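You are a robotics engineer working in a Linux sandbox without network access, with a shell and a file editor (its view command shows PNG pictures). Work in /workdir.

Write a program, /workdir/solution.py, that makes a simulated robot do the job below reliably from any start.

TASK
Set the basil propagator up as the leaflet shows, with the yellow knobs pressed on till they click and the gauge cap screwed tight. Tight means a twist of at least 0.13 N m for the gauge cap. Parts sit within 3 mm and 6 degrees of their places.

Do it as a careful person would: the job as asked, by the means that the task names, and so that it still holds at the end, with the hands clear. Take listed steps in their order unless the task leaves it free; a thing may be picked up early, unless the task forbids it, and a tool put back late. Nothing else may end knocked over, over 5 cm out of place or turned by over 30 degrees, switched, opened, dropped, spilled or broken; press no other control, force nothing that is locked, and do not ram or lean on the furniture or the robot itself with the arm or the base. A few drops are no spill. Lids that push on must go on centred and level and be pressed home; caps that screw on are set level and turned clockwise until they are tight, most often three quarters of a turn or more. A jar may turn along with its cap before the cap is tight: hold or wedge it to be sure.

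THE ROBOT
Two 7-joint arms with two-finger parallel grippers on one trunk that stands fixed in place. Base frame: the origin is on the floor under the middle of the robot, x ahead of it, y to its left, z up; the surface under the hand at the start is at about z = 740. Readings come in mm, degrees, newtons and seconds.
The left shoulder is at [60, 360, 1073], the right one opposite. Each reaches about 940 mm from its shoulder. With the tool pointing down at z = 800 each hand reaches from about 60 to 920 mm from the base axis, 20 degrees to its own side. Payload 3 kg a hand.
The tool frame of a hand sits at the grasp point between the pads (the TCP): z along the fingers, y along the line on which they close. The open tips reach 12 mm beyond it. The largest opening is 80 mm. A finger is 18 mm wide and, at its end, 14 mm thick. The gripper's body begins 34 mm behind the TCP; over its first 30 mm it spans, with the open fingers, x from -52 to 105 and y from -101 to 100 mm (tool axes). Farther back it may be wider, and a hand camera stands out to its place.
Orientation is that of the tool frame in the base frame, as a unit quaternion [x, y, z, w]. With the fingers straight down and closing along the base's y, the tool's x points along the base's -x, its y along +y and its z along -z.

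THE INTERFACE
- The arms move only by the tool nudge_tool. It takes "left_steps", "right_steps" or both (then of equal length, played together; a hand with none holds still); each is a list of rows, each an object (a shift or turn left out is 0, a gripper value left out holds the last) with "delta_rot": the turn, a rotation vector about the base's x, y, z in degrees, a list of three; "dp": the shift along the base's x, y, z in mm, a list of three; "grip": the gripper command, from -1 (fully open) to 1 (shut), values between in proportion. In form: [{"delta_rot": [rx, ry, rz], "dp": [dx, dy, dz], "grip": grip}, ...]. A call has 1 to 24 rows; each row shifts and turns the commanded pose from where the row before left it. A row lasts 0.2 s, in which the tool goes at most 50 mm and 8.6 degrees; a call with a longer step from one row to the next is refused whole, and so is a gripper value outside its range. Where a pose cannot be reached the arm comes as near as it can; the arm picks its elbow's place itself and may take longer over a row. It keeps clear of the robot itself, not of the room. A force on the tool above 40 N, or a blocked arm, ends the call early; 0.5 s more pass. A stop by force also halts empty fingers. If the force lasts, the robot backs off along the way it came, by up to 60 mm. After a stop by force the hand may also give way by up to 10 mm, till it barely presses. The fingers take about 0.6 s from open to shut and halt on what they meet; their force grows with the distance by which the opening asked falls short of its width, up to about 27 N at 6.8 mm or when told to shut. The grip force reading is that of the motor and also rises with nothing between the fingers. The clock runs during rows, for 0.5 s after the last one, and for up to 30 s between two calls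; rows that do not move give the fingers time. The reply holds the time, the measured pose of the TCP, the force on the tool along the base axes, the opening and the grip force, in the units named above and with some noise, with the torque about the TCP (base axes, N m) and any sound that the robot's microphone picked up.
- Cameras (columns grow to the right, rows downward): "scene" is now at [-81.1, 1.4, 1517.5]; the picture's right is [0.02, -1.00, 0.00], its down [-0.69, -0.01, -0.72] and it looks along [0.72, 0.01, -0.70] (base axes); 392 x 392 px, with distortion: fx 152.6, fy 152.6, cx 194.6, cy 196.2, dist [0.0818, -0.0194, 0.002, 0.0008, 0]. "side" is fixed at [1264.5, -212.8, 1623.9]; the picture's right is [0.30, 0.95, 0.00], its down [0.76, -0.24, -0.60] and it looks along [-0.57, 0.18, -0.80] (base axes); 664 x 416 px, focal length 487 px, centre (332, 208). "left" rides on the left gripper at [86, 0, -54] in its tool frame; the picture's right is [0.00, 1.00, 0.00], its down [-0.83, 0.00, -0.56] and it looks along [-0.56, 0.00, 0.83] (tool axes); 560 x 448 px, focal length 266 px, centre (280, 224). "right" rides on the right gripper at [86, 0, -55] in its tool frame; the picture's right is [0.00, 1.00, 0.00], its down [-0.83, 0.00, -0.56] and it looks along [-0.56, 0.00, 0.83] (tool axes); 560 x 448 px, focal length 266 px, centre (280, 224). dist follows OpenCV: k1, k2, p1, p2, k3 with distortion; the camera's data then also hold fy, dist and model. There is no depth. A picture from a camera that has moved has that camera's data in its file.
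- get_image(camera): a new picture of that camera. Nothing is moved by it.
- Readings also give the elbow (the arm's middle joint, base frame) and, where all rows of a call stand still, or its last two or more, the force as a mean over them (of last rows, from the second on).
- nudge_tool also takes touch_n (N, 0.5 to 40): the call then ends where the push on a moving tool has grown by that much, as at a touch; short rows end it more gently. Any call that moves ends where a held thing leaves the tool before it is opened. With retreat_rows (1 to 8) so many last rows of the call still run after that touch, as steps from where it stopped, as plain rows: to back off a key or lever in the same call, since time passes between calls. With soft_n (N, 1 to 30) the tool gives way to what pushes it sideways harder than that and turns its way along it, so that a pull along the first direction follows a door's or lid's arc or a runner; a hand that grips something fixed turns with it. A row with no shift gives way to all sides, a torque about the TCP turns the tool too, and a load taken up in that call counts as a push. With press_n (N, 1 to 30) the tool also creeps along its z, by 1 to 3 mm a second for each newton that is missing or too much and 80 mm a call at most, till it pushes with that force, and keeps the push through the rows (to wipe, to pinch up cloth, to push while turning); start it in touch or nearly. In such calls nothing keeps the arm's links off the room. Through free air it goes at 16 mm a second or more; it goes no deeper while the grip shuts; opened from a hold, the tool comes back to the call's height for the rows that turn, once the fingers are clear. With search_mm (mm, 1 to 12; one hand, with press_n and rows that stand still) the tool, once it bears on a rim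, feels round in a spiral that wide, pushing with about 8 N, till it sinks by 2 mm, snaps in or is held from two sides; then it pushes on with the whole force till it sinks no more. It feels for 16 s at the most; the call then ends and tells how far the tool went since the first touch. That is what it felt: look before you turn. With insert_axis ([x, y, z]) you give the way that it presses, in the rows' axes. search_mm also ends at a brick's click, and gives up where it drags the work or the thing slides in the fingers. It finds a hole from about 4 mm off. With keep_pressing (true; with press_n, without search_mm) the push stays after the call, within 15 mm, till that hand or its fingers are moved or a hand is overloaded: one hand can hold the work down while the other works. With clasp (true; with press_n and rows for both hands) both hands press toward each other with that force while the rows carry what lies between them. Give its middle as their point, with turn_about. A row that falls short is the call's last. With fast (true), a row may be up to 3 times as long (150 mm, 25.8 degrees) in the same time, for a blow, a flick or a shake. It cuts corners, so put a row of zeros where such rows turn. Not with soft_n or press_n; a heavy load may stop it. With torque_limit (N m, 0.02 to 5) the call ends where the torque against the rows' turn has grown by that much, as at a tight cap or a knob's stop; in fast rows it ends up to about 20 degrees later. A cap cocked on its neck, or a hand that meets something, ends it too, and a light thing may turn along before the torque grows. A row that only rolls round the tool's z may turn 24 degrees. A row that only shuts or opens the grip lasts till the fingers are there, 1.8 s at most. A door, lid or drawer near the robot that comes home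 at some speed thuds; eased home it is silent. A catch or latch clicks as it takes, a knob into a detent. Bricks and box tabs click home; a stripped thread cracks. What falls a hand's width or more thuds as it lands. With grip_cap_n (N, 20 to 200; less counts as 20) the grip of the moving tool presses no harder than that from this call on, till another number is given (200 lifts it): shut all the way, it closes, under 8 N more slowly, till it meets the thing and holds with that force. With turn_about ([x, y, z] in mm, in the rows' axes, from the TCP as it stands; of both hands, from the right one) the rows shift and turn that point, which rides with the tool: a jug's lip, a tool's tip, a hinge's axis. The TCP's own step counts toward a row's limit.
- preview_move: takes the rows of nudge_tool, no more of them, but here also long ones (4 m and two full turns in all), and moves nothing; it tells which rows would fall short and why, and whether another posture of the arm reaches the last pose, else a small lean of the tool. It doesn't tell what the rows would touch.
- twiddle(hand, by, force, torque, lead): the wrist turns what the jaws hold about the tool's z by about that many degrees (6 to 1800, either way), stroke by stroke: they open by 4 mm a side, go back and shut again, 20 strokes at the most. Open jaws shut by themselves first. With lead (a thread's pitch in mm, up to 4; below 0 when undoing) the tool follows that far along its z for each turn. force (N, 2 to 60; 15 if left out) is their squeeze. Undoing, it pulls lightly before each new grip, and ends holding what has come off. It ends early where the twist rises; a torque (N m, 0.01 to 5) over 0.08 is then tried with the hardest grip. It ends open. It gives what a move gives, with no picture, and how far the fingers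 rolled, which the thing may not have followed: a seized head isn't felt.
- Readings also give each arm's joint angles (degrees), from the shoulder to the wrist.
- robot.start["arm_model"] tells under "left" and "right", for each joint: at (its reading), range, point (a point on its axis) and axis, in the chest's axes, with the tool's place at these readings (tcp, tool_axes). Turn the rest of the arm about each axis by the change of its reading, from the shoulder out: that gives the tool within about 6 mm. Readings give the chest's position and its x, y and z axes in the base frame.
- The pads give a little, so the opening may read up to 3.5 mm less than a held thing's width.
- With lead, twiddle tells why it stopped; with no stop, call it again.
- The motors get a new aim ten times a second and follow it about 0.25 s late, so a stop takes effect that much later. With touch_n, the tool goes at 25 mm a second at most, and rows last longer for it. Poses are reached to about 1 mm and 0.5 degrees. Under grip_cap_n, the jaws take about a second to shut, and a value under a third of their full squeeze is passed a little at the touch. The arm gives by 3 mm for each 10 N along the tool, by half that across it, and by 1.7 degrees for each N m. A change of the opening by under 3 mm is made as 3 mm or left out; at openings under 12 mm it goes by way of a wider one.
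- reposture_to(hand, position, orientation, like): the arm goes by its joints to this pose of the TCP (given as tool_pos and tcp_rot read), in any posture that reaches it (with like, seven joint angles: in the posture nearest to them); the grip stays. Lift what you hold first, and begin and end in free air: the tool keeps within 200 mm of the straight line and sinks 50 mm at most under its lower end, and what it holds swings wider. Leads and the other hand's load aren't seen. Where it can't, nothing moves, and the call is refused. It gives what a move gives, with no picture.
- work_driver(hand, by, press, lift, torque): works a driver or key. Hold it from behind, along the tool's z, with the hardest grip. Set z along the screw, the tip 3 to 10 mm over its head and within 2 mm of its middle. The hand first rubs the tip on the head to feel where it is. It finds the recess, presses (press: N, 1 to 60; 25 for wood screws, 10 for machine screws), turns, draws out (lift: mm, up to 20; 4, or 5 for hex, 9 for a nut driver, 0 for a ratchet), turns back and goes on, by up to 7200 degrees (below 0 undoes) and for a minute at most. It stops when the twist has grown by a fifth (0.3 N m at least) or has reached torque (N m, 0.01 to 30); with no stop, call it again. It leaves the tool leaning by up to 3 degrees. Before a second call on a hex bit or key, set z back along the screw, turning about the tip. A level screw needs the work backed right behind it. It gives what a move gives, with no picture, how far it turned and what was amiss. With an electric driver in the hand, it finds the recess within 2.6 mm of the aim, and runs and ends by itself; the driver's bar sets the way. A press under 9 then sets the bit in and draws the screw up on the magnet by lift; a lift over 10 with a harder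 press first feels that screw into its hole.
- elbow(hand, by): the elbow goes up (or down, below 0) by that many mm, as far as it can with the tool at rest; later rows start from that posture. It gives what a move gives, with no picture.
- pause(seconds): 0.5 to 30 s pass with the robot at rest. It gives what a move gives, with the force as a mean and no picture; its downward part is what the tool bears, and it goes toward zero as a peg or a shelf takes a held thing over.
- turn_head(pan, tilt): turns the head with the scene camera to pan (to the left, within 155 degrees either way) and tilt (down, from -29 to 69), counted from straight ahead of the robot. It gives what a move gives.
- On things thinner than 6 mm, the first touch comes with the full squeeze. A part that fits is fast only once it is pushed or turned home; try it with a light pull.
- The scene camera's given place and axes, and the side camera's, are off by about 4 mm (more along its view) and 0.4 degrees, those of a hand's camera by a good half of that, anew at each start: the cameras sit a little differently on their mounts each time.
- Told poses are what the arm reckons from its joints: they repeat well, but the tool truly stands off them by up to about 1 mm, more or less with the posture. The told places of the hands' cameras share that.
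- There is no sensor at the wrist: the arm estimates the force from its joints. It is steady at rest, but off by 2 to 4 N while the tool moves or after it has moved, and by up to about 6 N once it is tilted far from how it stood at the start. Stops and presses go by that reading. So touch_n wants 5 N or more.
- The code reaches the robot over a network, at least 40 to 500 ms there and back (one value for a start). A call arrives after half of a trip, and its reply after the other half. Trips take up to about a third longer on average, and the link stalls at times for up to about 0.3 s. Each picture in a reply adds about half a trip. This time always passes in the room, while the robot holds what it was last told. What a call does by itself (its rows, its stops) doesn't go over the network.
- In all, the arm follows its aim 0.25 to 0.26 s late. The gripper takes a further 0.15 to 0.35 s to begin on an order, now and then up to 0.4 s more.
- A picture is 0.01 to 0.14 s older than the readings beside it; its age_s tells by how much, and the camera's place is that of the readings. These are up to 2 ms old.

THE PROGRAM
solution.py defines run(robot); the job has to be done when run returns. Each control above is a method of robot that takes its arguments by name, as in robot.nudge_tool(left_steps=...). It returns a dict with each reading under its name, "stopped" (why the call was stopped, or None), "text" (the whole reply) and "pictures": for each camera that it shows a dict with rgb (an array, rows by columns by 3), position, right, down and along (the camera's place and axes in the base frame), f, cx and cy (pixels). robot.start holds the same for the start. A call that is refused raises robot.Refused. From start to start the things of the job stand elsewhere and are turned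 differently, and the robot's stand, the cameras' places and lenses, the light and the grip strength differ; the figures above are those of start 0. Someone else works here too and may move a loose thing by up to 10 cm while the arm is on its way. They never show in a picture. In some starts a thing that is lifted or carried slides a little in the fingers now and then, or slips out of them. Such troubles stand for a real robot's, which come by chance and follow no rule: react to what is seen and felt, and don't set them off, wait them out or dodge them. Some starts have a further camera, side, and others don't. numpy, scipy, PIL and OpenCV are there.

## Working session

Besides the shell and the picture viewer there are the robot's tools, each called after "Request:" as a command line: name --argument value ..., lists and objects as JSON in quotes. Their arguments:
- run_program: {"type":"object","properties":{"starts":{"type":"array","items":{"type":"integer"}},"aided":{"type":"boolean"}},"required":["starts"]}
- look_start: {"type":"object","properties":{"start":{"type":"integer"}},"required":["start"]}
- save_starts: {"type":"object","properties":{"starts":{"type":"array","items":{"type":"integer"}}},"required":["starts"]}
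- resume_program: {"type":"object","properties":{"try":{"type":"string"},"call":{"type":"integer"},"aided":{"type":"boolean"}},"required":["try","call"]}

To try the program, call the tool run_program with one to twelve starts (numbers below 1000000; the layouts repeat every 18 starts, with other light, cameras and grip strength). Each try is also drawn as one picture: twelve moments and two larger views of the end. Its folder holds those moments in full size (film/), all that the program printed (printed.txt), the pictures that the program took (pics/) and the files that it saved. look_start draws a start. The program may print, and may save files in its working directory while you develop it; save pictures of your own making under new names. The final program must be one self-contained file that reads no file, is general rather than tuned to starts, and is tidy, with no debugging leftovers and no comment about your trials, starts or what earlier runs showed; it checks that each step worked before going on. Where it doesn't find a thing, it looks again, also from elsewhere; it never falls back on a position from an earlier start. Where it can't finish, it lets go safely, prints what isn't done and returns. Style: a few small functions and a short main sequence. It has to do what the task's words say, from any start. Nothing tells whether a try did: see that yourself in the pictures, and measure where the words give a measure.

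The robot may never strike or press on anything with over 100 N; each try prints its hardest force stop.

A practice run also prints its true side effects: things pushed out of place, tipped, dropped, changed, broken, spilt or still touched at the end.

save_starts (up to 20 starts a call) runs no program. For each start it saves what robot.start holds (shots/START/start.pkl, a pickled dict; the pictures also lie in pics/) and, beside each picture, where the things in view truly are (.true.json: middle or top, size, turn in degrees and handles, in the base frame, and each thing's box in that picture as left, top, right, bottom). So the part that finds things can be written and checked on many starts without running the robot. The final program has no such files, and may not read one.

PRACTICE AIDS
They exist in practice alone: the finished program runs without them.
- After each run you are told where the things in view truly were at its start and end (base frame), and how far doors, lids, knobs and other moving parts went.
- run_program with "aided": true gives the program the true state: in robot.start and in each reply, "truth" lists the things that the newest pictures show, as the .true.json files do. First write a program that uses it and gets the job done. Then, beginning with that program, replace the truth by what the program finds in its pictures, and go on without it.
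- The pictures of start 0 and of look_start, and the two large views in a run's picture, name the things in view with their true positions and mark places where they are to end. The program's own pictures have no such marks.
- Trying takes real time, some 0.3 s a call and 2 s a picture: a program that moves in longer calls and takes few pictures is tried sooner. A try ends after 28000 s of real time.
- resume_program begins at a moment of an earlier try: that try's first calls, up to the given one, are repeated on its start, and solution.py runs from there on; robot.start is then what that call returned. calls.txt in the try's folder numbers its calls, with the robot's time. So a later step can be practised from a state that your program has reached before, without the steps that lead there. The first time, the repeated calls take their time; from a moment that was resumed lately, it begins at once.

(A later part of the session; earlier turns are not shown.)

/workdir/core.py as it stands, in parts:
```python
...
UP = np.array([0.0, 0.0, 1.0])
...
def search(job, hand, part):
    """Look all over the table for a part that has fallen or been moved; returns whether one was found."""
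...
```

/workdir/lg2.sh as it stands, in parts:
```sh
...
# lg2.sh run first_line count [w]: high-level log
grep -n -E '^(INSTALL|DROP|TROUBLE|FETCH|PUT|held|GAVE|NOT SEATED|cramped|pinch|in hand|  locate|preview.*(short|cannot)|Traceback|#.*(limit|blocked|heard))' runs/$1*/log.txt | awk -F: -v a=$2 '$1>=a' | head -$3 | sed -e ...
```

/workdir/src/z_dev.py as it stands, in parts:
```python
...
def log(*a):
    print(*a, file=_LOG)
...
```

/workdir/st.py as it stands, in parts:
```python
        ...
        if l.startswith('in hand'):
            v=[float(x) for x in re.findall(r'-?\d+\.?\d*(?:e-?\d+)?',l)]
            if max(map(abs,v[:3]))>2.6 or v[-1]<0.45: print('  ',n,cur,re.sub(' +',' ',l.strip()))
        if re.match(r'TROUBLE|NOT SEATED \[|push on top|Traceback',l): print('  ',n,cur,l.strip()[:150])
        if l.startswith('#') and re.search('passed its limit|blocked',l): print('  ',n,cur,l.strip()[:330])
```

Request:
run_program --starts '[236,237,238,239,240,241,242,243,244,245,246,247]' --aided true

```text
start 236: the program ran to its end; ended at 3630 s after 2078 calls; force stops 0; side effects: none; picture: runs/029_start236/film.png
truly, at the start (base frame, mm): propagator tank middle [726.0, -75.0, 778.0], turned -168.0 degrees; planting deck middle [663.0, 238.0, 758.0], turned -89.0 degrees; level float middle [842.0, 290.0, 796.0], turned -89.0 degrees; seedling pot middle [623.0, -261.0, 766.0], turned -93.0 degrees; basil seedling middle [619.0, -343.0, 780.0], turned 177.0 degrees; clear dome middle [615.0, -428.0, 776.0], turned -93.0 degrees; seedling pot middle [701.0, -264.0, 766.0], turned -93.0 degrees; basil seedling middle [697.0, -346.0, 780.0], turned -148.0 degrees; clear dome middle [693.0, -431.0, 776.0], turned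 -93.0 degrees; seedling pot middle [779.0, -268.0, 766.0], turned -93.0 degrees; basil seedling middle [775.0, -350.0, 780.0], turned -113.0 degrees; clear dome middle [771.0, -435.0, 776.0], turned -93.0 degrees; seedling pot middle [857.0, -272.0, 766.0], turned -93.0 degrees; basil seedling middle [853.0, -354.0, 780.0], turned -78.0 degrees; clear dome middle [849.0, -439.0, 776.0], turned -93.0 degrees; locking knob middle [784.0, 329.0, 751.0], turned -179.0 degrees
truly, at the end (base frame, mm): propagator tank middle [640.0, -48.0, 778.0], turned -90.0 degrees; planting deck middle [640.0, -48.0, 814.0], turned -89.0 degrees; level float middle [842.0, 290.0, 796.0], turned -89.0 degrees; seedling pot middle [681.0, 5.0, 794.0], turned -12.0 degrees; basil seedling middle [682.0, -102.0, 811.0], turned -176.0 degrees; clear dome middle [615.0, -428.0, 776.0], turned -93.0 degrees; seedling pot middle [682.0, -102.0, 794.0], turned -142.0 degrees; basil seedling middle [681.0, 5.0, 811.0], turned -119.0 degrees; clear dome middle [694.0, -431.0, 776.0], turned -119.0 degrees; seedling pot middle [599.0, -103.0, 794.0], turned -150.0 degrees; basil seedling middle [683.0, -305.0, 761.0], turned -81.0 degrees; clear dome middle [771.0, -435.0, 776.0], turned -93.0 degrees; seedling pot middle [598.0, 4.0, 794.0], turned -129.0 degrees; basil seedling middle [869.0, -353.0, 761.0], turned -104.0 degrees; clear dome middle [849.0, -439.0, 776.0], turned -93.0 degrees; locking knob middle [784.0, 329.0, 751.0], turned -179.0 degrees
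Trouble: dropped on purpose.
Trouble: dropped on purpose.
Trouble: dropped on purpose.
Trouble: dropped on purpose.
Trouble: dropped on purpose.
Trouble: the seedling gives no good grip.
Trouble: the seedling gives no good grip.
Trouble: the seedling gives no good grip.
Trouble: the seedling gives no good grip.
GAVE UP seedling the seedling could not be brought to its place
Trouble: the seedling gives no good grip.
Trouble: the seedling gives no good grip.
CRASH TimeoutError: practice time is up

start 237: the program ran to its end; ended at 310 s after 163 calls; force stops 0; side effects: none; picture: runs/029_start237/film.png
truly, at the start (base frame, mm): propagator tank middle [770.0, -13.0, 778.0], turned -90.0 degrees; planting deck middle [669.0, 292.0, 758.0], turned -92.0 degrees; level float middle [851.0, 334.0, 796.0], turned -92.0 degrees; seedling pot middle [597.0, -222.0, 766.0], turned -87.0 degrees; basil seedling middle [601.0, -304.0, 780.0], turned -177.0 degrees; clear dome middle [606.0, -389.0, 776.0], turned -87.0 degrees; seedling pot middle [675.0, -218.0, 766.0], turned -87.0 degrees; basil seedling middle [679.0, -300.0, 780.0], turned -142.0 degrees; clear dome middle [683.0, -385.0, 776.0], turned -87.0 degrees; seedling pot middle [753.0, -214.0, 766.0], turned -87.0 degrees; basil seedling middle [757.0, -296.0, 780.0], turned -107.0 degrees; clear dome middle [761.0, -381.0, 776.0], turned -87.0 degrees; seedling pot middle [831.0, -210.0, 766.0], turned -87.0 degrees; basil seedling middle [835.0, -292.0, 780.0], turned -72.0 degrees; clear dome middle [839.0, -377.0, 776.0], turned -87.0 degrees; locking knob middle [800.0, 409.0, 751.0], turned -170.0 degrees
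truly, at the end (base frame, mm): propagator tank middle [624.0, 2.0, 778.0], turned -90.0 degrees; planting deck middle [624.0, 2.0, 814.0], turned -89.0 degrees; level float middle [851.0, 334.0, 796.0], turned -92.0 degrees; seedling pot middle [597.0, -222.0, 766.0], turned -87.0 degrees; basil seedling middle [601.0, -304.0, 780.0], turned -177.0 degrees; clear dome middle [606.0, -389.0, 776.0], turned -87.0 degrees; seedling pot middle [675.0, -218.0, 766.0], turned -87.0 degrees; basil seedling middle [679.0, -300.0, 780.0], turned -142.0 degrees; clear dome middle [683.0, -385.0, 776.0], turned -87.0 degrees; seedling pot middle [754.0, -218.0, 766.0], turned -89.0 degrees; basil seedling middle [757.0, -296.0, 780.0], turned -107.0 degrees; clear dome middle [761.0, -381.0, 776.0], turned -87.0 degrees; seedling pot middle [754.0, -211.0, 805.0], turned -119.0 degrees; basil seedling middle [835.0, -292.0, 780.0], turned -72.0 degrees; clear dome middle [839.0, -377.0, 776.0], turned -87.0 degrees; locking knob middle [800.0, 409.0, 751.0], turned -170.0 degrees
Trouble: dropped on purpose.
CRASH ValueError: max() iterable argument is empty

start 238: the program ran to its end; ended at 1344 s after 892 calls; force stops 0; side effects: none; picture: runs/029_start238/film.png
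truly, at the start (base frame, mm): propagator tank middle [745.0, -21.0, 778.0], turned -85.0 degrees; planting deck middle [646.0, 290.0, 758.0], turned 86.0 degrees; level float middle [840.0, 344.0, 796.0], turned -92.0 degrees; seedling pot middle [586.0, -224.0, 766.0], turned -89.0 degrees; basil seedling middle [588.0, -306.0, 780.0], turned -179.0 degrees; clear dome middle [589.0, -391.0, 776.0], turned -89.0 degrees; seedling pot middle [664.0, -223.0, 766.0], turned -89.0 degrees; basil seedling middle [666.0, -305.0, 780.0], turned -144.0 degrees; clear dome middle [667.0, -390.0, 776.0], turned -89.0 degrees; seedling pot middle [742.0, -222.0, 766.0], turned -89.0 degrees; basil seedling middle [744.0, -304.0, 780.0], turned -109.0 degrees; clear dome middle [745.0, -389.0, 776.0], turned -89.0 degrees; seedling pot middle [820.0, -220.0, 766.0], turned -89.0 degrees; basil seedling middle [822.0, -302.0, 780.0], turned -74.0 degrees; clear dome middle [823.0, -387.0, 776.0], turned -89.0 degrees; locking knob middle [774.0, 300.0, 751.0], turned 13.0 degrees
truly, at the end (base frame, mm): propagator tank middle [615.0, 8.0, 778.0], turned -90.0 degrees; planting deck middle [616.0, 9.0, 814.0], turned 90.0 degrees; level float middle [840.0, 344.0, 796.0], turned -92.0 degrees; seedling pot middle [658.0, -46.0, 794.0], turned -139.0 degrees; basil seedling middle [658.0, -45.0, 811.0], turned -157.0 degrees; clear dome middle [575.0, 60.0, 838.0], turned -47.0 degrees; seedling pot middle [576.0, -45.0, 794.0], turned -130.0 degrees; basil seedling middle [658.0, 60.0, 811.0], turned -114.0 degrees; clear dome middle [658.0, -46.0, 838.0], turned -58.0 degrees; seedling pot middle [575.0, 61.0, 794.0], turned -161.0 degrees; basil seedling middle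 [576.0, 60.0, 811.0], turned -77.0 degrees; clear dome middle [779.0, -301.0, 774.0], turned -100.0 degrees; seedling pot middle [658.0, 61.0, 794.0], turned -96.0 degrees; basil seedling middle [576.0, -45.0, 811.0], turned 82.0 degrees; clear dome middle [657.0, 61.0, 838.0], turned -52.0 degrees; locking knob middle [774.0, 300.0, 751.0], turned 13.0 degrees
Trouble: dropped on purpose.
Trouble: dropped on purpose.
Trouble: dropped on purpose.
Trouble: dropped on purpose.
Trouble: dropped on purpose.
Trouble: the dome cannot be reached.
Trouble: the dome cannot be reached.
Trouble: the dome cannot be reached.
Trouble: the dome cannot be reached.
GAVE UP dome the dome could not be brought to its place
The propagator is set up.

start 239: the program ran to its end; ended at 1531 s after 975 calls; force stops 0; side effects: none; picture: runs/029_start239/film.png
truly, at the start (base frame, mm): propagator tank middle [779.0, -46.0, 778.0], turned -70.0 degrees; planting deck middle [667.0, 253.0, 758.0], turned -89.0 degrees; level float middle [846.0, 306.0, 796.0], turned -89.0 degrees; seedling pot middle [611.0, -274.0, 766.0], turned -86.0 degrees; basil seedling middle [618.0, -355.0, 780.0], turned -176.0 degrees; clear dome middle [624.0, -440.0, 776.0], turned -86.0 degrees; seedling pot middle [689.0, -268.0, 766.0], turned -86.0 degrees; basil seedling middle [695.0, -349.0, 780.0], turned -141.0 degrees; clear dome middle [702.0, -434.0, 776.0], turned -86.0 degrees; seedling pot middle [767.0, -261.0, 766.0], turned -86.0 degrees; basil seedling middle [773.0, -343.0, 780.0], turned -106.0 degrees; clear dome middle [780.0, -428.0, 776.0], turned -86.0 degrees; seedling pot middle [845.0, -255.0, 766.0], turned -86.0 degrees; basil seedling middle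 [851.0, -337.0, 780.0], turned -71.0 degrees; clear dome middle [858.0, -422.0, 776.0], turned -86.0 degrees; locking knob middle [874.0, 260.0, 751.0], turned 114.0 degrees
truly, at the end (base frame, mm): propagator tank middle [639.0, -35.0, 778.0], turned -90.0 degrees; planting deck middle [639.0, -34.0, 814.0], turned -90.0 degrees; level float middle [846.0, 306.0, 796.0], turned -89.0 degrees; seedling pot middle [681.0, -88.0, 794.0], turned -51.0 degrees; basil seedling middle [681.0, -87.0, 811.0], turned -151.0 degrees; clear dome middle [680.0, 20.0, 838.0], turned -56.0 degrees; seedling pot middle [598.0, 18.0, 794.0], turned -99.0 degrees; basil seedling middle [680.0, 20.0, 811.0], turned -110.0 degrees; clear dome middle [680.0, -88.0, 838.0], turned -44.0 degrees; seedling pot middle [598.0, -88.0, 794.0], turned -136.0 degrees; basil seedling middle [599.0, 18.0, 811.0], turned -151.0 degrees; clear dome middle [597.0, 18.0, 838.0], turned -45.0 degrees; seedling pot middle [679.0, 19.0, 794.0], turned -102.0 degrees; basil seedling middle [600.0, -87.0, 811.0], turned 96.0 degrees; clear dome middle [687.0, -343.0, 774.0], turned -90.0 degrees; locking knob middle [874.0, 260.0, 751.0], turned 114.0 degrees
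Trouble: dropped on purpose.
Trouble: dropped on purpose.
Trouble: no seedling is to be found.
Trouble: dropped on purpose.
Trouble: dropped on purpose.
Trouble: the dome cannot be reached.
Trouble: the dome cannot be reached.
Trouble: the dome cannot be reached.
Trouble: the dome cannot be reached.
Trouble: the dome cannot be reached.
GAVE UP dome the dome could not be brought to its place
The propagator is set up.

start 240: the program ran to its end; ended at 2049 s after 1529 calls; force stops 0; side effects: none; picture: runs/029_start240/film.png
truly, at the start (base frame, mm): propagator tank middle [694.0, -96.0, 778.0], turned 29.0 degrees; planting deck middle [661.0, 198.0, 758.0], turned -92.0 degrees; level float middle [843.0, 242.0, 796.0], turned -92.0 degrees; seedling pot middle [620.0, -311.0, 766.0], turned -93.0 degrees; basil seedling middle [615.0, -393.0, 780.0], turned 177.0 degrees; clear dome middle [610.0, -478.0, 776.0], turned -93.0 degrees; seedling pot middle [698.0, -315.0, 766.0], turned -93.0 degrees; basil seedling middle [693.0, -397.0, 780.0], turned -148.0 degrees; clear dome middle [688.0, -482.0, 776.0], turned -93.0 degrees; seedling pot middle [776.0, -320.0, 766.0], turned -93.0 degrees; basil seedling middle [771.0, -402.0, 780.0], turned -113.0 degrees; clear dome middle [766.0, -487.0, 776.0], turned -93.0 degrees; seedling pot middle [854.0, -324.0, 766.0], turned -93.0 degrees; basil seedling middle [849.0, -406.0, 780.0], turned -78.0 degrees; clear dome middle [844.0, -491.0, 776.0], turned -93.0 degrees; locking knob middle [793.0, 240.0, 751.0], turned -168.0 degrees
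truly, at the end (base frame, mm): propagator tank middle [641.0, -93.0, 778.0], turned 91.0 degrees; planting deck middle [641.0, -93.0, 814.0], turned -90.0 degrees; level float middle [843.0, 242.0, 796.0], turned -92.0 degrees; seedling pot middle [681.0, -41.0, 794.0], turned -20.0 degrees; basil seedling middle [595.0, -271.0, 761.0], turned -100.0 degrees; clear dome middle [600.0, -41.0, 838.0], turned -51.0 degrees; seedling pot middle [600.0, -41.0, 794.0], turned -156.0 degrees; basil seedling middle [681.0, -42.0, 811.0], turned -117.0 degrees; clear dome middle [796.0, -432.0, 774.0], turned -43.0 degrees; seedling pot middle [600.0, -148.0, 794.0], turned -118.0 degrees; basil seedling middle [682.0, -147.0, 811.0], turned -91.0 degrees; clear dome middle [683.0, -148.0, 838.0], turned -64.0 degrees; seedling pot middle [683.0, -146.0, 794.0], turned -127.0 degrees; basil seedling middle [599.0, -41.0, 811.0], turned 130.0 degrees; clear dome middle [681.0, -42.0, 838.0], turned -57.0 degrees; locking knob middle [793.0, 240.0, 751.0], turned -168.0 degrees
Trouble: the tank is not where it was seen.
Trouble: dropped on purpose.
Trouble: dropped on purpose.
Trouble: dropped on purpose.
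Trouble: dropped on purpose.
Trouble: the seedling does not stay in the fingers.
Trouble: the seedling does not stay in the fingers.
Trouble: the seedling does not stay in the fingers.
Trouble: the seedling does not stay in the fingers.
Trouble: the seedling does not stay in the fingers.
GAVE UP seedling the seedling could not be brought to its place
Trouble: the fingers did not close on the dome.
Trouble: dropped on purpose.
Trouble: the dome cannot be reached.
Trouble: the dome cannot be reached.
Trouble: the dome cannot be reached.
Trouble: the dome cannot be reached.
Trouble: the dome cannot be reached.
GAVE UP dome the dome could not be brought to its place
The propagator is set up.

start 241: the program ran to its end; ended at 432 s after 284 calls; force stops 0; side effects: none; picture: runs/029_start241/film.png
truly, at the start (base frame, mm): propagator tank middle [716.0, 17.0, 778.0], turned -176.0 degrees; planting deck middle [670.0, 291.0, 758.0], turned -90.0 degrees; level float middle [850.0, 341.0, 796.0], turned -90.0 degrees; seedling pot middle [621.0, -202.0, 766.0], turned -95.0 degrees; basil seedling middle [614.0, -283.0, 780.0], turned 175.0 degrees; clear dome middle [607.0, -368.0, 776.0], turned -95.0 degrees; seedling pot middle [699.0, -208.0, 766.0], turned -95.0 degrees; basil seedling middle [692.0, -290.0, 780.0], turned -150.0 degrees; clear dome middle [685.0, -375.0, 776.0], turned -95.0 degrees; seedling pot middle [776.0, -215.0, 766.0], turned -95.0 degrees; basil seedling middle [770.0, -296.0, 780.0], turned -115.0 degrees; clear dome middle [762.0, -381.0, 776.0], turned -95.0 degrees; seedling pot middle [854.0, -221.0, 766.0], turned -95.0 degrees; basil seedling middle [847.0, -303.0, 780.0], turned -80.0 degrees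; clear dome middle [840.0, -388.0, 776.0], turned -95.0 degrees; locking knob middle [882.0, 407.0, 751.0], turned 48.0 degrees
truly, at the end (base frame, mm): propagator tank middle [648.0, 2.0, 778.0], turned -90.0 degrees; planting deck middle [649.0, 1.0, 814.0], turned -90.0 degrees; level float middle [850.0, 341.0, 796.0], turned -90.0 degrees; seedling pot middle [690.0, 53.0, 794.0], turned -17.0 degrees; basil seedling middle [614.0, -283.0, 780.0], turned 175.0 degrees; clear dome middle [607.0, -368.0, 776.0], turned -95.0 degrees; seedling pot middle [690.0, -53.0, 794.0], turned -162.0 degrees; basil seedling middle [692.0, -290.0, 780.0], turned -150.0 degrees; clear dome middle [685.0, -375.0, 776.0], turned -95.0 degrees; seedling pot middle [607.0, 54.0, 794.0], turned -19.0 degrees; basil seedling middle [769.0, -296.0, 780.0], turned -115.0 degrees; clear dome middle [762.0, -381.0, 776.0], turned -95.0 degrees; seedling pot middle [608.0, -52.0, 794.0], turned -113.0 degrees; basil seedling middle [802.0, -306.0, 780.0], turned -79.0 degrees; clear dome middle [840.0, -388.0, 776.0], turned -95.0 degrees; locking knob middle [882.0, 407.0, 751.0], turned 48.0 degrees
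Trouble: the pot is not where it was seen.
Trouble: dropped on purpose.
CRASH ValueError: max() iterable argument is empty

start 242: the program ran to its end; ended at 2454 s after 1508 calls; force stops 0; side effects: herb plug1 on the floor; picture: runs/029_start242/film.png
truly, at the start (base frame, mm): propagator tank middle [672.0, -47.0, 778.0], turned -100.0 degrees; planting deck middle [679.0, 243.0, 758.0], turned -89.0 degrees; level float middle [859.0, 295.0, 796.0], turned -89.0 degrees; seedling pot middle [612.0, -275.0, 766.0], turned -91.0 degrees; basil seedling middle [610.0, -357.0, 780.0], turned 179.0 degrees; clear dome middle [608.0, -442.0, 776.0], turned -91.0 degrees; seedling pot middle [690.0, -277.0, 766.0], turned -91.0 degrees; basil seedling middle [688.0, -359.0, 780.0], turned -146.0 degrees; clear dome middle [686.0, -444.0, 776.0], turned -91.0 degrees; seedling pot middle [768.0, -279.0, 766.0], turned -91.0 degrees; basil seedling middle [766.0, -361.0, 780.0], turned -111.0 degrees; clear dome middle [764.0, -446.0, 776.0], turned -91.0 degrees; seedling pot middle [846.0, -281.0, 766.0], turned -91.0 degrees; basil seedling middle [844.0, -363.0, 780.0], turned -76.0 degrees; clear dome middle [842.0, -448.0, 776.0], turned -91.0 degrees; locking knob middle [813.0, 369.0, 751.0], turned -158.0 degrees
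truly, at the end (base frame, mm): propagator tank middle [639.0, -41.0, 778.0], turned -90.0 degrees; planting deck middle [639.0, -40.0, 814.0], turned -90.0 degrees; level float middle [859.0, 295.0, 796.0], turned -89.0 degrees; seedling pot middle [680.0, -94.0, 794.0], turned -57.0 degrees; basil seedling middle [597.0, 13.0, 811.0], turned -102.0 degrees; clear dome middle [902.0, -267.0, 772.0], turned -83.0 degrees; seedling pot middle [598.0, 12.0, 794.0], turned -105.0 degrees; basil seedling middle [272.0, -270.0, 17.0], turned 118.0 degrees; clear dome middle [679.0, -95.0, 838.0], turned -62.0 degrees; seedling pot middle [598.0, -94.0, 794.0], turned -141.0 degrees; basil seedling middle [680.0, -94.0, 811.0], turned -88.0 degrees; clear dome middle [809.0, -436.0, 776.0], turned -68.0 degrees; seedling pot middle [680.0, 11.0, 794.0], turned -96.0 degrees; basil seedling middle [680.0, 11.0, 811.0], turned -45.0 degrees; clear dome middle [679.0, 11.0, 838.0], turned -54.0 degrees; locking knob middle [813.0, 369.0, 751.0], turned -158.0 degrees
Trouble: dropped on purpose.
Trouble: dropped on purpose.
Trouble: dropped on purpose.
Trouble: dropped on purpose.
Trouble: no seedling is to be found.
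Trouble: no seedling is to be found.
Trouble: no seedling is to be found.
Trouble: no seedling is to be found.
GAVE UP seedling the seedling could not be brought to its place
Trouble: dropped on purpose.
Trouble: dropped on purpose.
Trouble: the dome cannot be reached.
Trouble: the dome cannot be reached.
Trouble: the dome cannot be reached.
Trouble: the dome cannot be reached.
Trouble: the dome cannot be reached.
GAVE UP dome the dome could not be brought to its place
Trouble: the dome cannot be reached.
Trouble: the dome cannot be reached.
Trouble: the dome cannot be reached.
Trouble: the dome cannot be reached.
Trouble: the dome cannot be reached.
GAVE UP dome the dome could not be brought to its place
The propagator is set up.

start 243: the program ran to its end; ended at 3368 s after 1693 calls; force stops 0; side effects: herb dome0 on the floor; picture: runs/029_start243/film.png
truly, at the start (base frame, mm): propagator tank middle [761.0, -92.0, 778.0], turned -162.0 degrees; planting deck middle [653.0, 192.0, 758.0], turned -88.0 degrees; level float middle [831.0, 248.0, 796.0], turned -88.0 degrees; seedling pot middle [625.0, -309.0, 766.0], turned -94.0 degrees; basil seedling middle [620.0, -391.0, 780.0], turned 176.0 degrees; clear dome middle [615.0, -476.0, 776.0], turned -94.0 degrees; seedling pot middle [703.0, -314.0, 766.0], turned -94.0 degrees; basil seedling middle [698.0, -396.0, 780.0], turned -149.0 degrees; clear dome middle [692.0, -481.0, 776.0], turned -94.0 degrees; seedling pot middle [781.0, -319.0, 766.0], turned -94.0 degrees; basil seedling middle [776.0, -401.0, 780.0], turned -114.0 degrees; clear dome middle [770.0, -485.0, 776.0], turned -94.0 degrees; seedling pot middle [858.0, -324.0, 766.0], turned -94.0 degrees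; basil seedling middle [853.0, -405.0, 780.0], turned -79.0 degrees; clear dome middle [848.0, -490.0, 776.0], turned -94.0 degrees; locking knob middle [908.0, 258.0, 747.0], turned 150.0 degrees
truly, at the end (base frame, mm): propagator tank middle [630.0, -90.0, 778.0], turned -90.0 degrees; planting deck middle [631.0, -89.0, 814.0], turned -90.0 degrees; level float middle [831.0, 248.0, 796.0], turned -88.0 degrees; seedling pot middle [672.0, -37.0, 794.0], turned -20.0 degrees; basil seedling middle [673.0, -36.0, 811.0], turned -153.0 degrees; clear dome middle [559.0, -495.0, 30.0], turned 107.0 degrees; seedling pot middle [590.0, -142.0, 794.0], turned 127.0 degrees; basil seedling middle [591.0, -142.0, 811.0], turned 19.0 degrees; clear dome middle [673.0, -37.0, 838.0], turned -58.0 degrees; seedling pot middle [672.0, -143.0, 794.0], turned -99.0 degrees; basil seedling middle [589.0, -36.0, 811.0], turned -79.0 degrees; clear dome middle [590.0, -35.0, 838.0], turned 164.0 degrees; seedling pot middle [589.0, -36.0, 794.0], turned -120.0 degrees; basil seedling middle [672.0, -141.0, 811.0], turned -56.0 degrees; clear dome middle [672.0, -142.0, 838.0], turned -64.0 degrees; locking knob middle [908.0, 258.0, 747.0], turned 150.0 degrees
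Trouble: dropped on purpose.
Trouble: dropped on purpose.
Trouble: dropped on purpose.
Trouble: dropped on purpose.
Trouble: dropped on purpose.
Trouble: dropped on purpose.
Trouble: no dome is to be found.
Trouble: no dome is to be found.
Trouble: no dome is to be found.
Trouble: no dome is to be found.
Trouble: no dome is to be found.
GAVE UP dome the dome could not be brought to its place
The propagator is set up.

start 244: the program ran to its end; ended at 1468 s after 934 calls; force stops 0; side effects: herb dome2 on the floor; picture: runs/029_start244/film.png
truly, at the start (base frame, mm): propagator tank middle [766.0, 4.0, 778.0], turned -21.0 degrees; planting deck middle [656.0, 297.0, 758.0], turned -92.0 degrees; level float middle [838.0, 340.0, 796.0], turned -92.0 degrees; seedling pot middle [584.0, -217.0, 766.0], turned -90.0 degrees; basil seedling middle [583.0, -299.0, 780.0], turned 180.0 degrees; clear dome middle [583.0, -384.0, 776.0], turned -90.0 degrees; seedling pot middle [662.0, -217.0, 766.0], turned -90.0 degrees; basil seedling middle [661.0, -299.0, 780.0], turned -145.0 degrees; clear dome middle [661.0, -384.0, 776.0], turned -90.0 degrees; seedling pot middle [740.0, -217.0, 766.0], turned -90.0 degrees; basil seedling middle [739.0, -299.0, 780.0], turned -110.0 degrees; clear dome middle [739.0, -384.0, 776.0], turned -90.0 degrees; seedling pot middle [818.0, -217.0, 766.0], turned -90.0 degrees; basil seedling middle [817.0, -299.0, 780.0], turned -75.0 degrees; clear dome middle [817.0, -384.0, 776.0], turned -90.0 degrees; locking knob middle [783.0, 318.0, 751.0], turned -4.0 degrees
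truly, at the end (base frame, mm): propagator tank middle [610.0, 8.0, 778.0], turned 90.0 degrees; planting deck middle [611.0, 8.0, 814.0], turned -90.0 degrees; level float middle [838.0, 340.0, 796.0], turned -92.0 degrees; seedling pot middle [651.0, -45.0, 794.0], turned -48.0 degrees; basil seedling middle [651.0, -46.0, 811.0], turned -159.0 degrees; clear dome middle [583.0, -384.0, 776.0], turned -90.0 degrees; seedling pot middle [569.0, -45.0, 794.0], turned -131.0 degrees; basil seedling middle [653.0, 61.0, 811.0], turned -116.0 degrees; clear dome middle [645.0, -319.0, 776.0], turned -90.0 degrees; seedling pot middle [570.0, 61.0, 794.0], turned -103.0 degrees; basil seedling middle [571.0, 61.0, 811.0], turned -81.0 degrees; clear dome middle [461.0, -247.0, 32.0], turned -30.0 degrees; seedling pot middle [652.0, 61.0, 794.0], turned -96.0 degrees; basil seedling middle [568.0, -45.0, 811.0], turned -9.0 degrees; clear dome middle [817.0, -385.0, 776.0], turned -90.0 degrees; locking knob middle [783.0, 318.0, 751.0], turned -4.0 degrees
Trouble: dropped on purpose.
Trouble: dropped on purpose.
Trouble: the seedling is not seen in the fingers.
Trouble: the dome is not where it was seen.
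Trouble: no seedling is to be found.
Trouble: dropped on purpose.
Trouble: dropped on purpose.
CRASH ValueError: max() iterable argument is empty

start 245: the program ran to its end; ended at 2168 s after 1131 calls; force stops 0; side effects: herb dome0 on the floor; picture: runs/029_start245/film.png
truly, at the start (base frame, mm): propagator tank middle [809.0, -38.0, 778.0], turned -84.0 degrees; planting deck middle [661.0, 252.0, 758.0], turned -93.0 degrees; level float middle [843.0, 292.0, 796.0], turned -93.0 degrees; seedling pot middle [624.0, -265.0, 766.0], turned -84.0 degrees; basil seedling middle [632.0, -347.0, 780.0], turned -174.0 degrees; clear dome middle [641.0, -432.0, 776.0], turned -84.0 degrees; seedling pot middle [701.0, -257.0, 766.0], turned -84.0 degrees; basil seedling middle [710.0, -339.0, 780.0], turned -139.0 degrees; clear dome middle [718.0, -424.0, 776.0], turned -84.0 degrees; seedling pot middle [779.0, -249.0, 766.0], turned -84.0 degrees; basil seedling middle [787.0, -331.0, 780.0], turned -104.0 degrees; clear dome middle [796.0, -416.0, 776.0], turned -84.0 degrees; seedling pot middle [857.0, -242.0, 766.0], turned -84.0 degrees; basil seedling middle [865.0, -323.0, 780.0], turned -69.0 degrees; clear dome middle [874.0, -408.0, 776.0], turned -84.0 degrees; locking knob middle [786.0, 292.0, 751.0], turned 156.0 degrees
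truly, at the end (base frame, mm): propagator tank middle [641.0, -44.0, 778.0], turned -90.0 degrees; planting deck middle [641.0, -43.0, 814.0], turned -90.0 degrees; level float middle [843.0, 292.0, 796.0], turned -93.0 degrees; seedling pot middle [684.0, 9.0, 794.0], turned -14.0 degrees; basil seedling middle [683.0, 9.0, 811.0], turned -145.0 degrees; clear dome middle [-254.0, -331.0, 30.0], turned -97.0 degrees; seedling pot middle [683.0, -97.0, 794.0], turned -90.0 degrees; basil seedling middle [682.0, -97.0, 811.0], turned -118.0 degrees; clear dome middle [682.0, -97.0, 838.0], turned -56.0 degrees; seedling pot middle [599.0, 11.0, 794.0], turned -99.0 degrees; basil seedling middle [599.0, -97.0, 811.0], turned -1.0 degrees; clear dome middle [683.0, 9.0, 838.0], turned -49.0 degrees; seedling pot middle [600.0, -95.0, 794.0], turned -128.0 degrees; basil seedling middle [600.0, 12.0, 811.0], turned -37.0 degrees; clear dome middle [716.0, -246.0, 774.0], turned -78.0 degrees; locking knob middle [786.0, 292.0, 751.0], turned 156.0 degrees
Trouble: the pot is not where it was seen.
Trouble: dropped on purpose.
Trouble: dropped on purpose.
Trouble: dropped on purpose.
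Trouble: the dome cannot be reached.
Trouble: the dome cannot be reached.
Trouble: the dome cannot be reached.
Trouble: the dome cannot be reached.
GAVE UP dome the dome could not be brought to its place
Trouble: the dome cannot be reached.
Trouble: the dome cannot be reached.
Trouble: the dome cannot be reached.
Trouble: the dome cannot be reached.
Trouble: the dome cannot be reached.
GAVE UP dome the dome could not be brought to its place
The propagator is set up.

start 246: the program ran to its end; ended at 1971 s after 1302 calls; force stops 0; side effects: none; picture: runs/029_start246/film.png
truly, at the start (base frame, mm): propagator tank middle [838.0, -54.0, 778.0], turned -100.0 degrees; planting deck middle [659.0, 237.0, 758.0], turned -89.0 degrees; level float middle [838.0, 290.0, 796.0], turned -89.0 degrees; seedling pot middle [620.0, -258.0, 766.0], turned -92.0 degrees; basil seedling middle [617.0, -340.0, 780.0], turned 178.0 degrees; clear dome middle [615.0, -425.0, 776.0], turned -92.0 degrees; seedling pot middle [698.0, -261.0, 766.0], turned -92.0 degrees; basil seedling middle [695.0, -343.0, 780.0], turned -147.0 degrees; clear dome middle [693.0, -428.0, 776.0], turned -92.0 degrees; seedling pot middle [776.0, -263.0, 766.0], turned -92.0 degrees; basil seedling middle [773.0, -345.0, 780.0], turned -112.0 degrees; clear dome middle [771.0, -430.0, 776.0], turned -92.0 degrees; seedling pot middle [854.0, -266.0, 766.0], turned -92.0 degrees; basil seedling middle [851.0, -348.0, 780.0], turned -77.0 degrees; clear dome middle [849.0, -433.0, 776.0], turned -92.0 degrees; locking knob middle [910.0, 240.0, 747.0], turned -78.0 degrees
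truly, at the end (base frame, mm): propagator tank middle [634.0, -43.0, 778.0], turned -90.0 degrees; planting deck middle [633.0, -44.0, 814.0], turned -90.0 degrees; level float middle [838.0, 290.0, 796.0], turned -89.0 degrees; seedling pot middle [674.0, 8.0, 794.0], turned -10.0 degrees; basil seedling middle [593.0, 6.0, 811.0], turned -153.0 degrees; clear dome middle [674.0, -98.0, 838.0], turned -62.0 degrees; seedling pot middle [593.0, -98.0, 794.0], turned -112.0 degrees; basil seedling middle [675.0, 9.0, 811.0], turned -118.0 degrees; clear dome middle [593.0, 8.0, 838.0], turned -85.0 degrees; seedling pot middle [593.0, 8.0, 794.0], turned -105.0 degrees; basil seedling middle [674.0, -97.0, 811.0], turned -90.0 degrees; clear dome middle [674.0, 7.0, 838.0], turned -55.0 degrees; seedling pot middle [675.0, -98.0, 794.0], turned -137.0 degrees; basil seedling middle [932.0, -353.0, 760.0], turned -93.0 degrees; clear dome middle [862.0, -249.0, 774.0], turned -127.0 degrees; locking knob middle [910.0, 240.0, 747.0], turned -78.0 degrees
Trouble: dropped on purpose.
Trouble: dropped on purpose.
Trouble: dropped on purpose.
Trouble: dropped on purpose.
Trouble: the seedling does not stay in the fingers.
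Trouble: the seedling is not seen in the fingers.
Trouble: the seedling cannot be reached.
Trouble: the seedling cannot be reached.
Trouble: the seedling cannot be reached.
Trouble: the seedling cannot be reached.
Trouble: the seedling cannot be reached.
GAVE UP seedling the seedling could not be brought to its place
Trouble: dropped on purpose.
Trouble: dropped on purpose.
Trouble: dropped on purpose.
Trouble: the dome cannot be reached.
Trouble: the dome cannot be reached.
Trouble: the dome cannot be reached.
Trouble: the dome cannot be reached.
Trouble: the dome cannot be reached.
GAVE UP dome the dome could not be brought to its place
The propagator is set up.

start 247: the program ran to its end; ended at 3184 s after 2165 calls; force stops 0; side effects: none; picture: runs/029_start247/film.png
truly, at the start (base frame, mm): propagator tank middle [785.0, -23.0, 778.0], turned 174.0 degrees; planting deck middle [648.0, 234.0, 758.0], turned -89.0 degrees; level float middle [827.0, 288.0, 796.0], turned -89.0 degrees; seedling pot middle [619.0, -253.0, 766.0], turned -97.0 degrees; basil seedling middle [609.0, -335.0, 780.0], turned 173.0 degrees; clear dome middle [599.0, -419.0, 776.0], turned -97.0 degrees; seedling pot middle [696.0, -263.0, 766.0], turned -97.0 degrees; basil seedling middle [686.0, -344.0, 780.0], turned -152.0 degrees; clear dome middle [676.0, -428.0, 776.0], turned -97.0 degrees; seedling pot middle [774.0, -272.0, 766.0], turned -97.0 degrees; basil seedling middle [764.0, -353.0, 780.0], turned -117.0 degrees; clear dome middle [754.0, -438.0, 776.0], turned -97.0 degrees; seedling pot middle [851.0, -281.0, 766.0], turned -97.0 degrees; basil seedling middle [841.0, -363.0, 780.0], turned -82.0 degrees; clear dome middle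 [831.0, -447.0, 776.0], turned -97.0 degrees; locking knob middle [892.0, 260.0, 747.0], turned 36.0 degrees
truly, at the end (base frame, mm): propagator tank middle [634.0, -41.0, 778.0], turned -89.0 degrees; planting deck middle [635.0, -40.0, 814.0], turned -89.0 degrees; level float middle [825.0, 291.0, 796.0], turned -89.0 degrees; seedling pot middle [675.0, 13.0, 794.0], turned -16.0 degrees; basil seedling middle [676.0, -95.0, 811.0], turned -165.0 degrees; clear dome middle [596.0, -93.0, 838.0], turned -111.0 degrees; seedling pot middle [593.0, 12.0, 794.0], turned -170.0 degrees; basil seedling middle [591.0, 11.0, 811.0], turned -23.0 degrees; clear dome middle [675.0, 14.0, 838.0], turned -59.0 degrees; seedling pot middle [677.0, -93.0, 794.0], turned -79.0 degrees; basil seedling middle [675.0, 12.0, 811.0], turned -156.0 degrees; clear dome middle [677.0, -93.0, 838.0], turned -67.0 degrees; seedling pot middle [740.0, -144.0, 763.0], turned 57.0 degrees; basil seedling middle [606.0, -219.0, 761.0], turned 45.0 degrees; clear dome middle [593.0, 12.0, 838.0], turned -55.0 degrees; locking knob middle [892.0, 260.0, 747.0], turned 36.0 degrees
Trouble: dropped on purpose.
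Trouble: dropped on purpose.
Trouble: no pot is to be found.
Trouble: no pot is to be found.
Trouble: no pot is to be found.
Trouble: no pot is to be found.
GAVE UP pot the pot could not be brought to its place
Trouble: dropped on purpose.
Trouble: dropped on purpose.
Trouble: the seedling does not stay in the fingers.
Trouble: the seedling does not stay in the fingers.
Trouble: the seedling does not stay in the fingers.
Trouble: the seedling does not stay in the fingers.
Trouble: the seedling does not stay in the fingers.
Trouble: the seedling does not stay in the fingers.
GAVE UP seedling the seedling could not be brought to its place
Trouble: dropped on purpose.
The propagator is set up.
```

```bash
cd /workdir; ls runs | tail -13; tail -12 runs/029_start237/log.txt | cut -c1-200; for s in 236 238 239 240 242 243 244 245 246 247; do echo "== $s"; grep -E '^(DROP|FETCH (seedling|dome|pot)|PUT|GAVE|TROUBLE|INSTALL)' runs/029_start$s/log.txt | awk '/^DROP/{p=1} /^INSTALL/{p=0} p' | sed -e 's/  */ /g' -e 's/\[ /[/g' -e 's/ \]/]/g' -e 's/\([0-9]\.[0-9]\)[0-9]*/\1/g' | grep -c . ; done
```

```text
028_start231
029_start236
029_start237
029_start238
029_start239
029_start240
029_start241
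029_start242
029_start243
029_start244
029_start245
029_start246
029_start247
  File "solution.py", line 841, in recount
    while job.wanting(part) > 0 and search(job, hand, part):
                                    ~~~~~~^^^^^^^^^^^^^^^^^
  File "solution.py", line 826, in search
    pose, match = locate([view.without(hidden)], part, area, floor)
                  ~~~~~~^^^^^^^^^^^^^^^^^^^^^^^^^^^^^^^^^^^^^^^^^^^
  File "solution.py", line 1353, in locate
    r = _locate(views, part, *a, **k)
  File "solution.py", line 395, in locate
    return max(fits, key=lambda f: evidence(*f))
ValueError: max() iterable argument is empty

== 236
75
== 238
27
== 239
24
== 240
17
== 242
22
== 243
20
== 244
18
== 245
17
== 246
29
== 247
27
```

```bash
cd /workdir; cat > ev.py <<'E'
import sys,glob,re
# ev.py RUN part [max lines per event]: condensed story of every install with a trouble
run,part=sys.argv[1:3]; cap=int(sys.argv[3]) if len(sys.argv)>3 else 12
def short(l):
    l=re.sub(r'-?\d+\.\d*(e-?\d+)?',lambda m:(f'{float(m.group()):.0f}' if abs(float(m.group()))>=3 else f'{float(m.group()):.2g}'),l)
    return re.sub(r' +',' ',l).replace('[ ','[').replace(' ]',']').strip()
for f in sorted(glob.glob(f'runs/{run}*/log.txt')):
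    ev=[]; cur=None
    for i,l in enumerate(open(f),1):
        if l.startswith('INSTALL'): cur=[l.split('(')[0][8:].strip(),i,[]]; ev.append(cur)
        if cur is None: continue
        if l.startswith('FETCH'):
            m=re.match(r'FETCH (.*?) \[(.*?)\] \[(.*?)\]',l); p=[float(x) for x in m[3].split()]; q=[float(x) for x in m[2].split()]
            import math
            cur[2].append(f'F({"" if m[1]==cur[0] else m[1]+" "}{p[0]:.0f},{p[1]:.0f} t{math.hypot(p[4],p[5]):.0f} l{q[0]:.0f} y{q[1]:.0f} g{q[3]:.0f})@{i}')
        elif l.startswith('PUT'):
            v=[float(x) for x in re.findall(r'-?\d+\.?\d*',l)]; cur[2].append(f'P(m{v[0]:.0f} {v[1]:.0f},{v[2]:.0f} y{v[4]:.0f} l{v[5]:.0f})')
        elif l.startswith('TROUBLE'): cur[2].append('T:'+' '.join(l.split()[1:-1]).replace('the '+cur[0],'').replace('dropped on purpose','DROP').strip())
        elif l.startswith('GAVE'): cur[2].append('GAVE UP')
        elif l.startswith('Traceback'): cur[2].append('CRASH')
        elif l.startswith('#') and re.search('passed its limit|blocked',l): cur[2].append('FORCE')
    for name,i,e in ev:
        if (part=='all' or name==part) and len(e)>1:
            print(f.split('/')[1][4:].replace('start',''),name,' '.join(e[:cap]), f'..+{len(e)-cap} {e[-1]}' if len(e)>cap else '')
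E
python3 ev.py 029 seedling 11; python3 ev.py 029 pot 11
```

```text
236 seedling F(851,-355 t0 l0 y0 g16)@463 T:DROP F(696,-347 t0 l0 y1 g16)@527 
236 seedling F(618,-344 t0 l0 y2 g14)@588 T:DROP F(629,-272 t0 l0 y9 g14)@669 
236 seedling F(774,-351 t0 l0 y1 g16)@732 T:DROP F(dome 692,-432 t0 l0 y-6 g38)@798 P(m41 692,-431 y-16 l0) F(dome 693,-432 t0 l0 y-6 g37)@835 P(m41 692,-431 y-16 l0) F(dome 693,-432 t0 l0 y-6 g37)@872 P(m41 693,-431 y-16 l0) F(dome 692,-432 t0 l0 y-6 g38)@909 P(m41 692,-431 y-16 l0) F(dome 693,-431 t0 l0 y-6 g37)@946 ..+52 GAVE UP
236 seedling F(dome 693,-432 t0 l0 y-6 g37)@1921 P(m41 692,-431 y-16 l0) F(dome 692,-432 t0 l0 y-7 g38)@1958 P(m41 692,-431 y-16 l0) F(dome 693,-431 t0 l0 y-6 g37)@1995 P(m41 692,-431 y-16 l0) F(dome 694,-431 t0 l0 y-6 g36)@2035 P(m41 693,-431 y-16 l0) F(dome 692,-432 t0 l0 y-6 g37)@2075 P(m41 692,-431 y-16 l0) F(dome 692,-432 t0 l0 y-6 g38)@2112 ..+21 CRASH
238 seedling F(744,-304 t0 l0 y5 g16)@562 T:DROP F(723,-307 t0 l0 y5 g16)@622 
238 seedling F(822,-303 t0 l0 y4 g16)@681 T:DROP F(786,-298 t87 l-5 y23 g5)@744 P(m6 569,-234 y204 l-5) F(610,-218 t87 l20 y23 g20)@797 P(m36 588,-228 y-16 l-64) F(578,-226 t0 l0 y14 g22)@845 
239 seedling F(851,-338 t0 l0 y2 g16)@343 T:DROP F(695,-350 t0 l0 y1 g16)@405 
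239 seedling F(773,-344 t0 l0 y-9 g13)@518 T:DROP F(788,-279 t87 l-15 y30 g8)@581 P(m5 600,-290 y59 l-15) F(dome 624,-440 t0 l0 y-8 g37)@627 P(m44 610,-274 y-1 l0) F(dome 701,-435 t0 l0 y-7 g37)@663 P(m45 623,-440 y2 l0) F(740,-342 t87 l10 y-2 g12)@698 P(m26 688,-268 y-62 l-62) F(692,-274 t0 l0 y8 g16)@785 
239 seedling T:no seedling is to be found F(750,-304 t0 l0 y5 g16)@869 
240 seedling F(616,-393 t0 l0 y-3 g18)@428 T:DROP F(693,-398 t0 l0 y-3 g17)@490 
240 seedling F(849,-407 t0 l0 y-3 g14)@546 T:DROP F(771,-402 t0 l0 y-3 g14)@608 
240 seedling F(769,-328 t86 l25 y1 g14)@665 P(m34 777,-320 y-87 l-55) F(777,-304 t0 l0 y4 g15)@715 T:DROP F(749,-308 t87 l25 y5 g0)@778 P(m33 777,-321 y-87 l-55) F(778,-313 t0 l0 y4 g15)@827 
240 seedling F(620,-273 t76 l20 y-12 g0)@884 T:does not stay in the fingers F(624,-273 t77 l20 y-10 g0)@1112 T:does not stay in the fingers F(626,-274 t78 l20 y-9 g0)@1340 T:does not stay in the fingers F(628,-274 t79 l20 y-8 g0)@1568 T:does not stay in the fingers F(628,-274 t79 l20 y-7 g0)@1805 T:does not stay in the fingers GAVE UP 
241 seedling F(848,-304 t0 l0 y4 g16)@391 T:DROP CRASH 
242 seedling F(689,-360 t0 l0 y0 g17)@348 T:DROP F(845,-364 t0 l0 y-0 g17)@466 
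242 seedling F(610,-358 t0 l0 y0 g14)@520 T:DROP F(767,-362 t0 l0 y-0 g14)@595 
242 seedling F(693,-289 t87 l0 y-72 g46)@652 P(m6 767,-264 y-84 l0) F(772,-306 t86 l25 y-83 g13)@698 P(m35 769,-284 y-84 l-55) F(768,-278 t0 l0 y7 g16)@760 T:DROP F(757,-280 t0 l0 y6 g16)@827 
242 seedling F(dome 608,-442 t0 l0 y-8 g35)@884 P(m45 769,-282 y-4 l0) F(650,-372 t87 l20 y8 g24)@919 P(m34 613,-278 y-41 l-60) F(612,-277 t0 l0 y9 g16)@974 T:DROP T:no seedling is to be found T:no seedling is to be found T:no seedling is to be found T:no seedling is to be found GAVE UP 
243 seedling F(698,-396 t0 l0 y-3 g14)@607 T:DROP F(853,-406 t0 l0 y-3 g14)@670 
243 seedling F(722,-357 t87 l-20 y5 g4)@834 P(m5 764,-312 y153 l-20) F(805,-332 t86 l25 y-27 g14)@887 P(m37 629,-314 y-25 l-59) F(617,-309 t0 l0 y5 g14)@956 
244 seedling F(817,-298 t0 l0 y5 g17)@343 T:DROP F(661,-299 t0 l0 y6 g17)@409 
244 seedling F(739,-298 t0 l0 y-55 g16)@522 T:DROP F(725,-266 t66 l15 y110 g7)@583 T:is not seen in the fingers P(m36 586,-216 y-15 l-53) F(732,-284 t0 l0 y6 g13)@663 
244 seedling F(dome 661,-384 t0 l0 y-2 g39)@721 T:the dome is not where it was seen F(dome 740,-384 t0 l0 y-2 g19)@761 P(m46 582,-215 y5 l0) F(797,-313 t87 l25 y26 g9)@796 P(m33 815,-214 y141 l-55) T:no seedling is to be found F(771,-327 t87 l5 y26 g13)@878 P(m6 802,-203 y-39 l5) F(836,-233 t87 l25 y-39 g14)@937 P(m32 815,-214 y141 l-55) ..+7 F(811,-213 t0 l0 y11 g22)@1186
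245 seedling F(788,-331 t0 l0 y2 g14)@455 T:DROP F(710,-339 t0 l0 y2 g14)@516 
245 seedling F(dome 873,-407 t0 l6 y-3 g37)@658 P(m46 624,-265 y-0 l6) F(802,-291 t88 l0 y12 g26)@693 P(m4 762,-242 y159 l0) F(803,-257 t85 l25 y-21 g14)@768 P(m34 779,-252 y-81 l-59) F(779,-249 t0 l0 y9 g16)@838 
246 seedling F(617,-342 t0 l0 y2 g16)@515 T:DROP F(695,-344 t0 l0 y1 g16)@577 
246 seedling F(850,-350 t0 l0 y1 g16)@695 T:DROP F(614,-235 t75 l20 y-13 g0)@757 T:does not stay in the fingers F(618,-234 t76 l0 y-10 g2)@1011 P(m34 623,-263 y-20 l-64) F(617,-261 t0 l0 y10 g16)@1209 T:is not seen in the fingers P(m38 621,-264 y40 l0) 
246 seedling F(897,-352 t104 l0 y0 g-99)@1365 T:cannot be reached F(897,-352 t104 l0 y0 g-99)@1385 T:cannot be reached F(897,-352 t104 l0 y0 g-99)@1404 T:cannot be reached F(897,-352 t104 l0 y0 g-99)@1423 T:cannot be reached F(897,-352 t104 l0 y0 g-99)@1442 T:cannot be reached GAVE UP 
247 seedling F(698,-261 t0 l0 y9 g14)@984 T:DROP F(610,-335 t0 l0 y3 g14)@1045 
247 seedling F(688,-344 t0 l0 y1 g16)@1102 T:DROP F(712,-330 t87 l-25 y33 g32)@1163 P(m5 838,-264 y136 l-25) F(872,-296 t87 l25 y-43 g14)@1236 P(m33 776,-272 y-83 l-55) F(666,-249 t87 l20 y19 g0)@1298 P(m34 622,-254 y-39 l-64) F(633,-240 t87 l30 y-38 g0)@1348 T:does not stay in the fingers F(853,-276 t0 l6 y6 g16)@1610 
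247 seedling F(634,-240 t87 l30 y-38 g0)@1672 T:does not stay in the fingers F(634,-240 t85 l30 y-37 g0)@1912 T:does not stay in the fingers F(634,-240 t86 l30 y-38 g0)@2136 T:does not stay in the fingers F(634,-242 t87 l30 y-40 g0)@2352 T:does not stay in the fingers F(634,-243 t86 l30 y-41 g0)@2585 T:does not stay in the fingers GAVE UP 
236 pot F(700,-266 t0 l0 y8 g7)@211 T:DROP F(648,-248 t0 l0 y61 g14)@266 
236 pot F(778,-269 t0 l0 y77 g23)@361 T:DROP F(773,-297 t0 l0 y85 g14)@418 
237 pot F(830,-208 t0 l0 y41 g13)@165 T:DROP CRASH 
238 pot F(587,-225 t0 l0 y-46 g17)@213 T:DROP F(569,-206 t0 l0 y47 g17)@268 
240 pot F(776,-320 t0 l0 y73 g23)@324 T:DROP F(782,-300 t0 l0 y55 g14)@377 
241 pot F(854,-223 t0 l6 y40 g13)@211 T:is not where it was seen F(699,-209 t0 l0 y63 g9)@256 
243 pot F(703,-314 t0 l0 y64 g10)@212 T:DROP F(780,-319 t0 l0 y3 g6)@270 
243 pot F(858,-324 t0 l6 y-17 g8)@315 T:DROP F(769,-241 t0 l0 y10 g15)@384 
243 pot F(716,-299 t73 l-5 y86 g15)@429 P(m2 781,-299 y93 l-9) F(783,-342 t80 l25 y-87 g23)@464 P(m32 782,-318 y93 l-55) F(781,-320 t0 l0 y3 g8)@506 
245 pot F(856,-241 t0 l6 y-12 g8)@310 T:is not where it was seen F(794,-239 t0 l0 y69 g16)@353 
246 pot F(698,-263 t0 l-6 y9 g7)@210 T:DROP F(853,-269 t0 l6 y37 g10)@281 
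246 pot F(714,-237 t79 l-5 y102 g8)@372 P(m20 856,-273 y136 l-65) F(846,-262 t0 l0 y37 g13)@411 T:DROP F(803,-281 t0 l0 y76 g18)@466 
247 pot F(853,-281 t0 l6 y36 g13)@211 T:DROP F(778,-273 t0 l0 y-13 g7)@287 
247 pot F(seedling 766,-354 t0 l0 y0 g16)@378 P(m44 620,-252 y-59 l0) F(seedling 844,-363 t0 l0 y-50 g12)@424 P(m40 698,-261 y39 l0) F(811,-306 t79 l5 y124 g9)@469 P(m30 854,-281 y116 l-59) F(849,-267 t0 l0 y7 g34)@508 T:DROP T:no pot is to be found T:no pot is to be found T:no pot is to be found ..+2 GAVE UP
```

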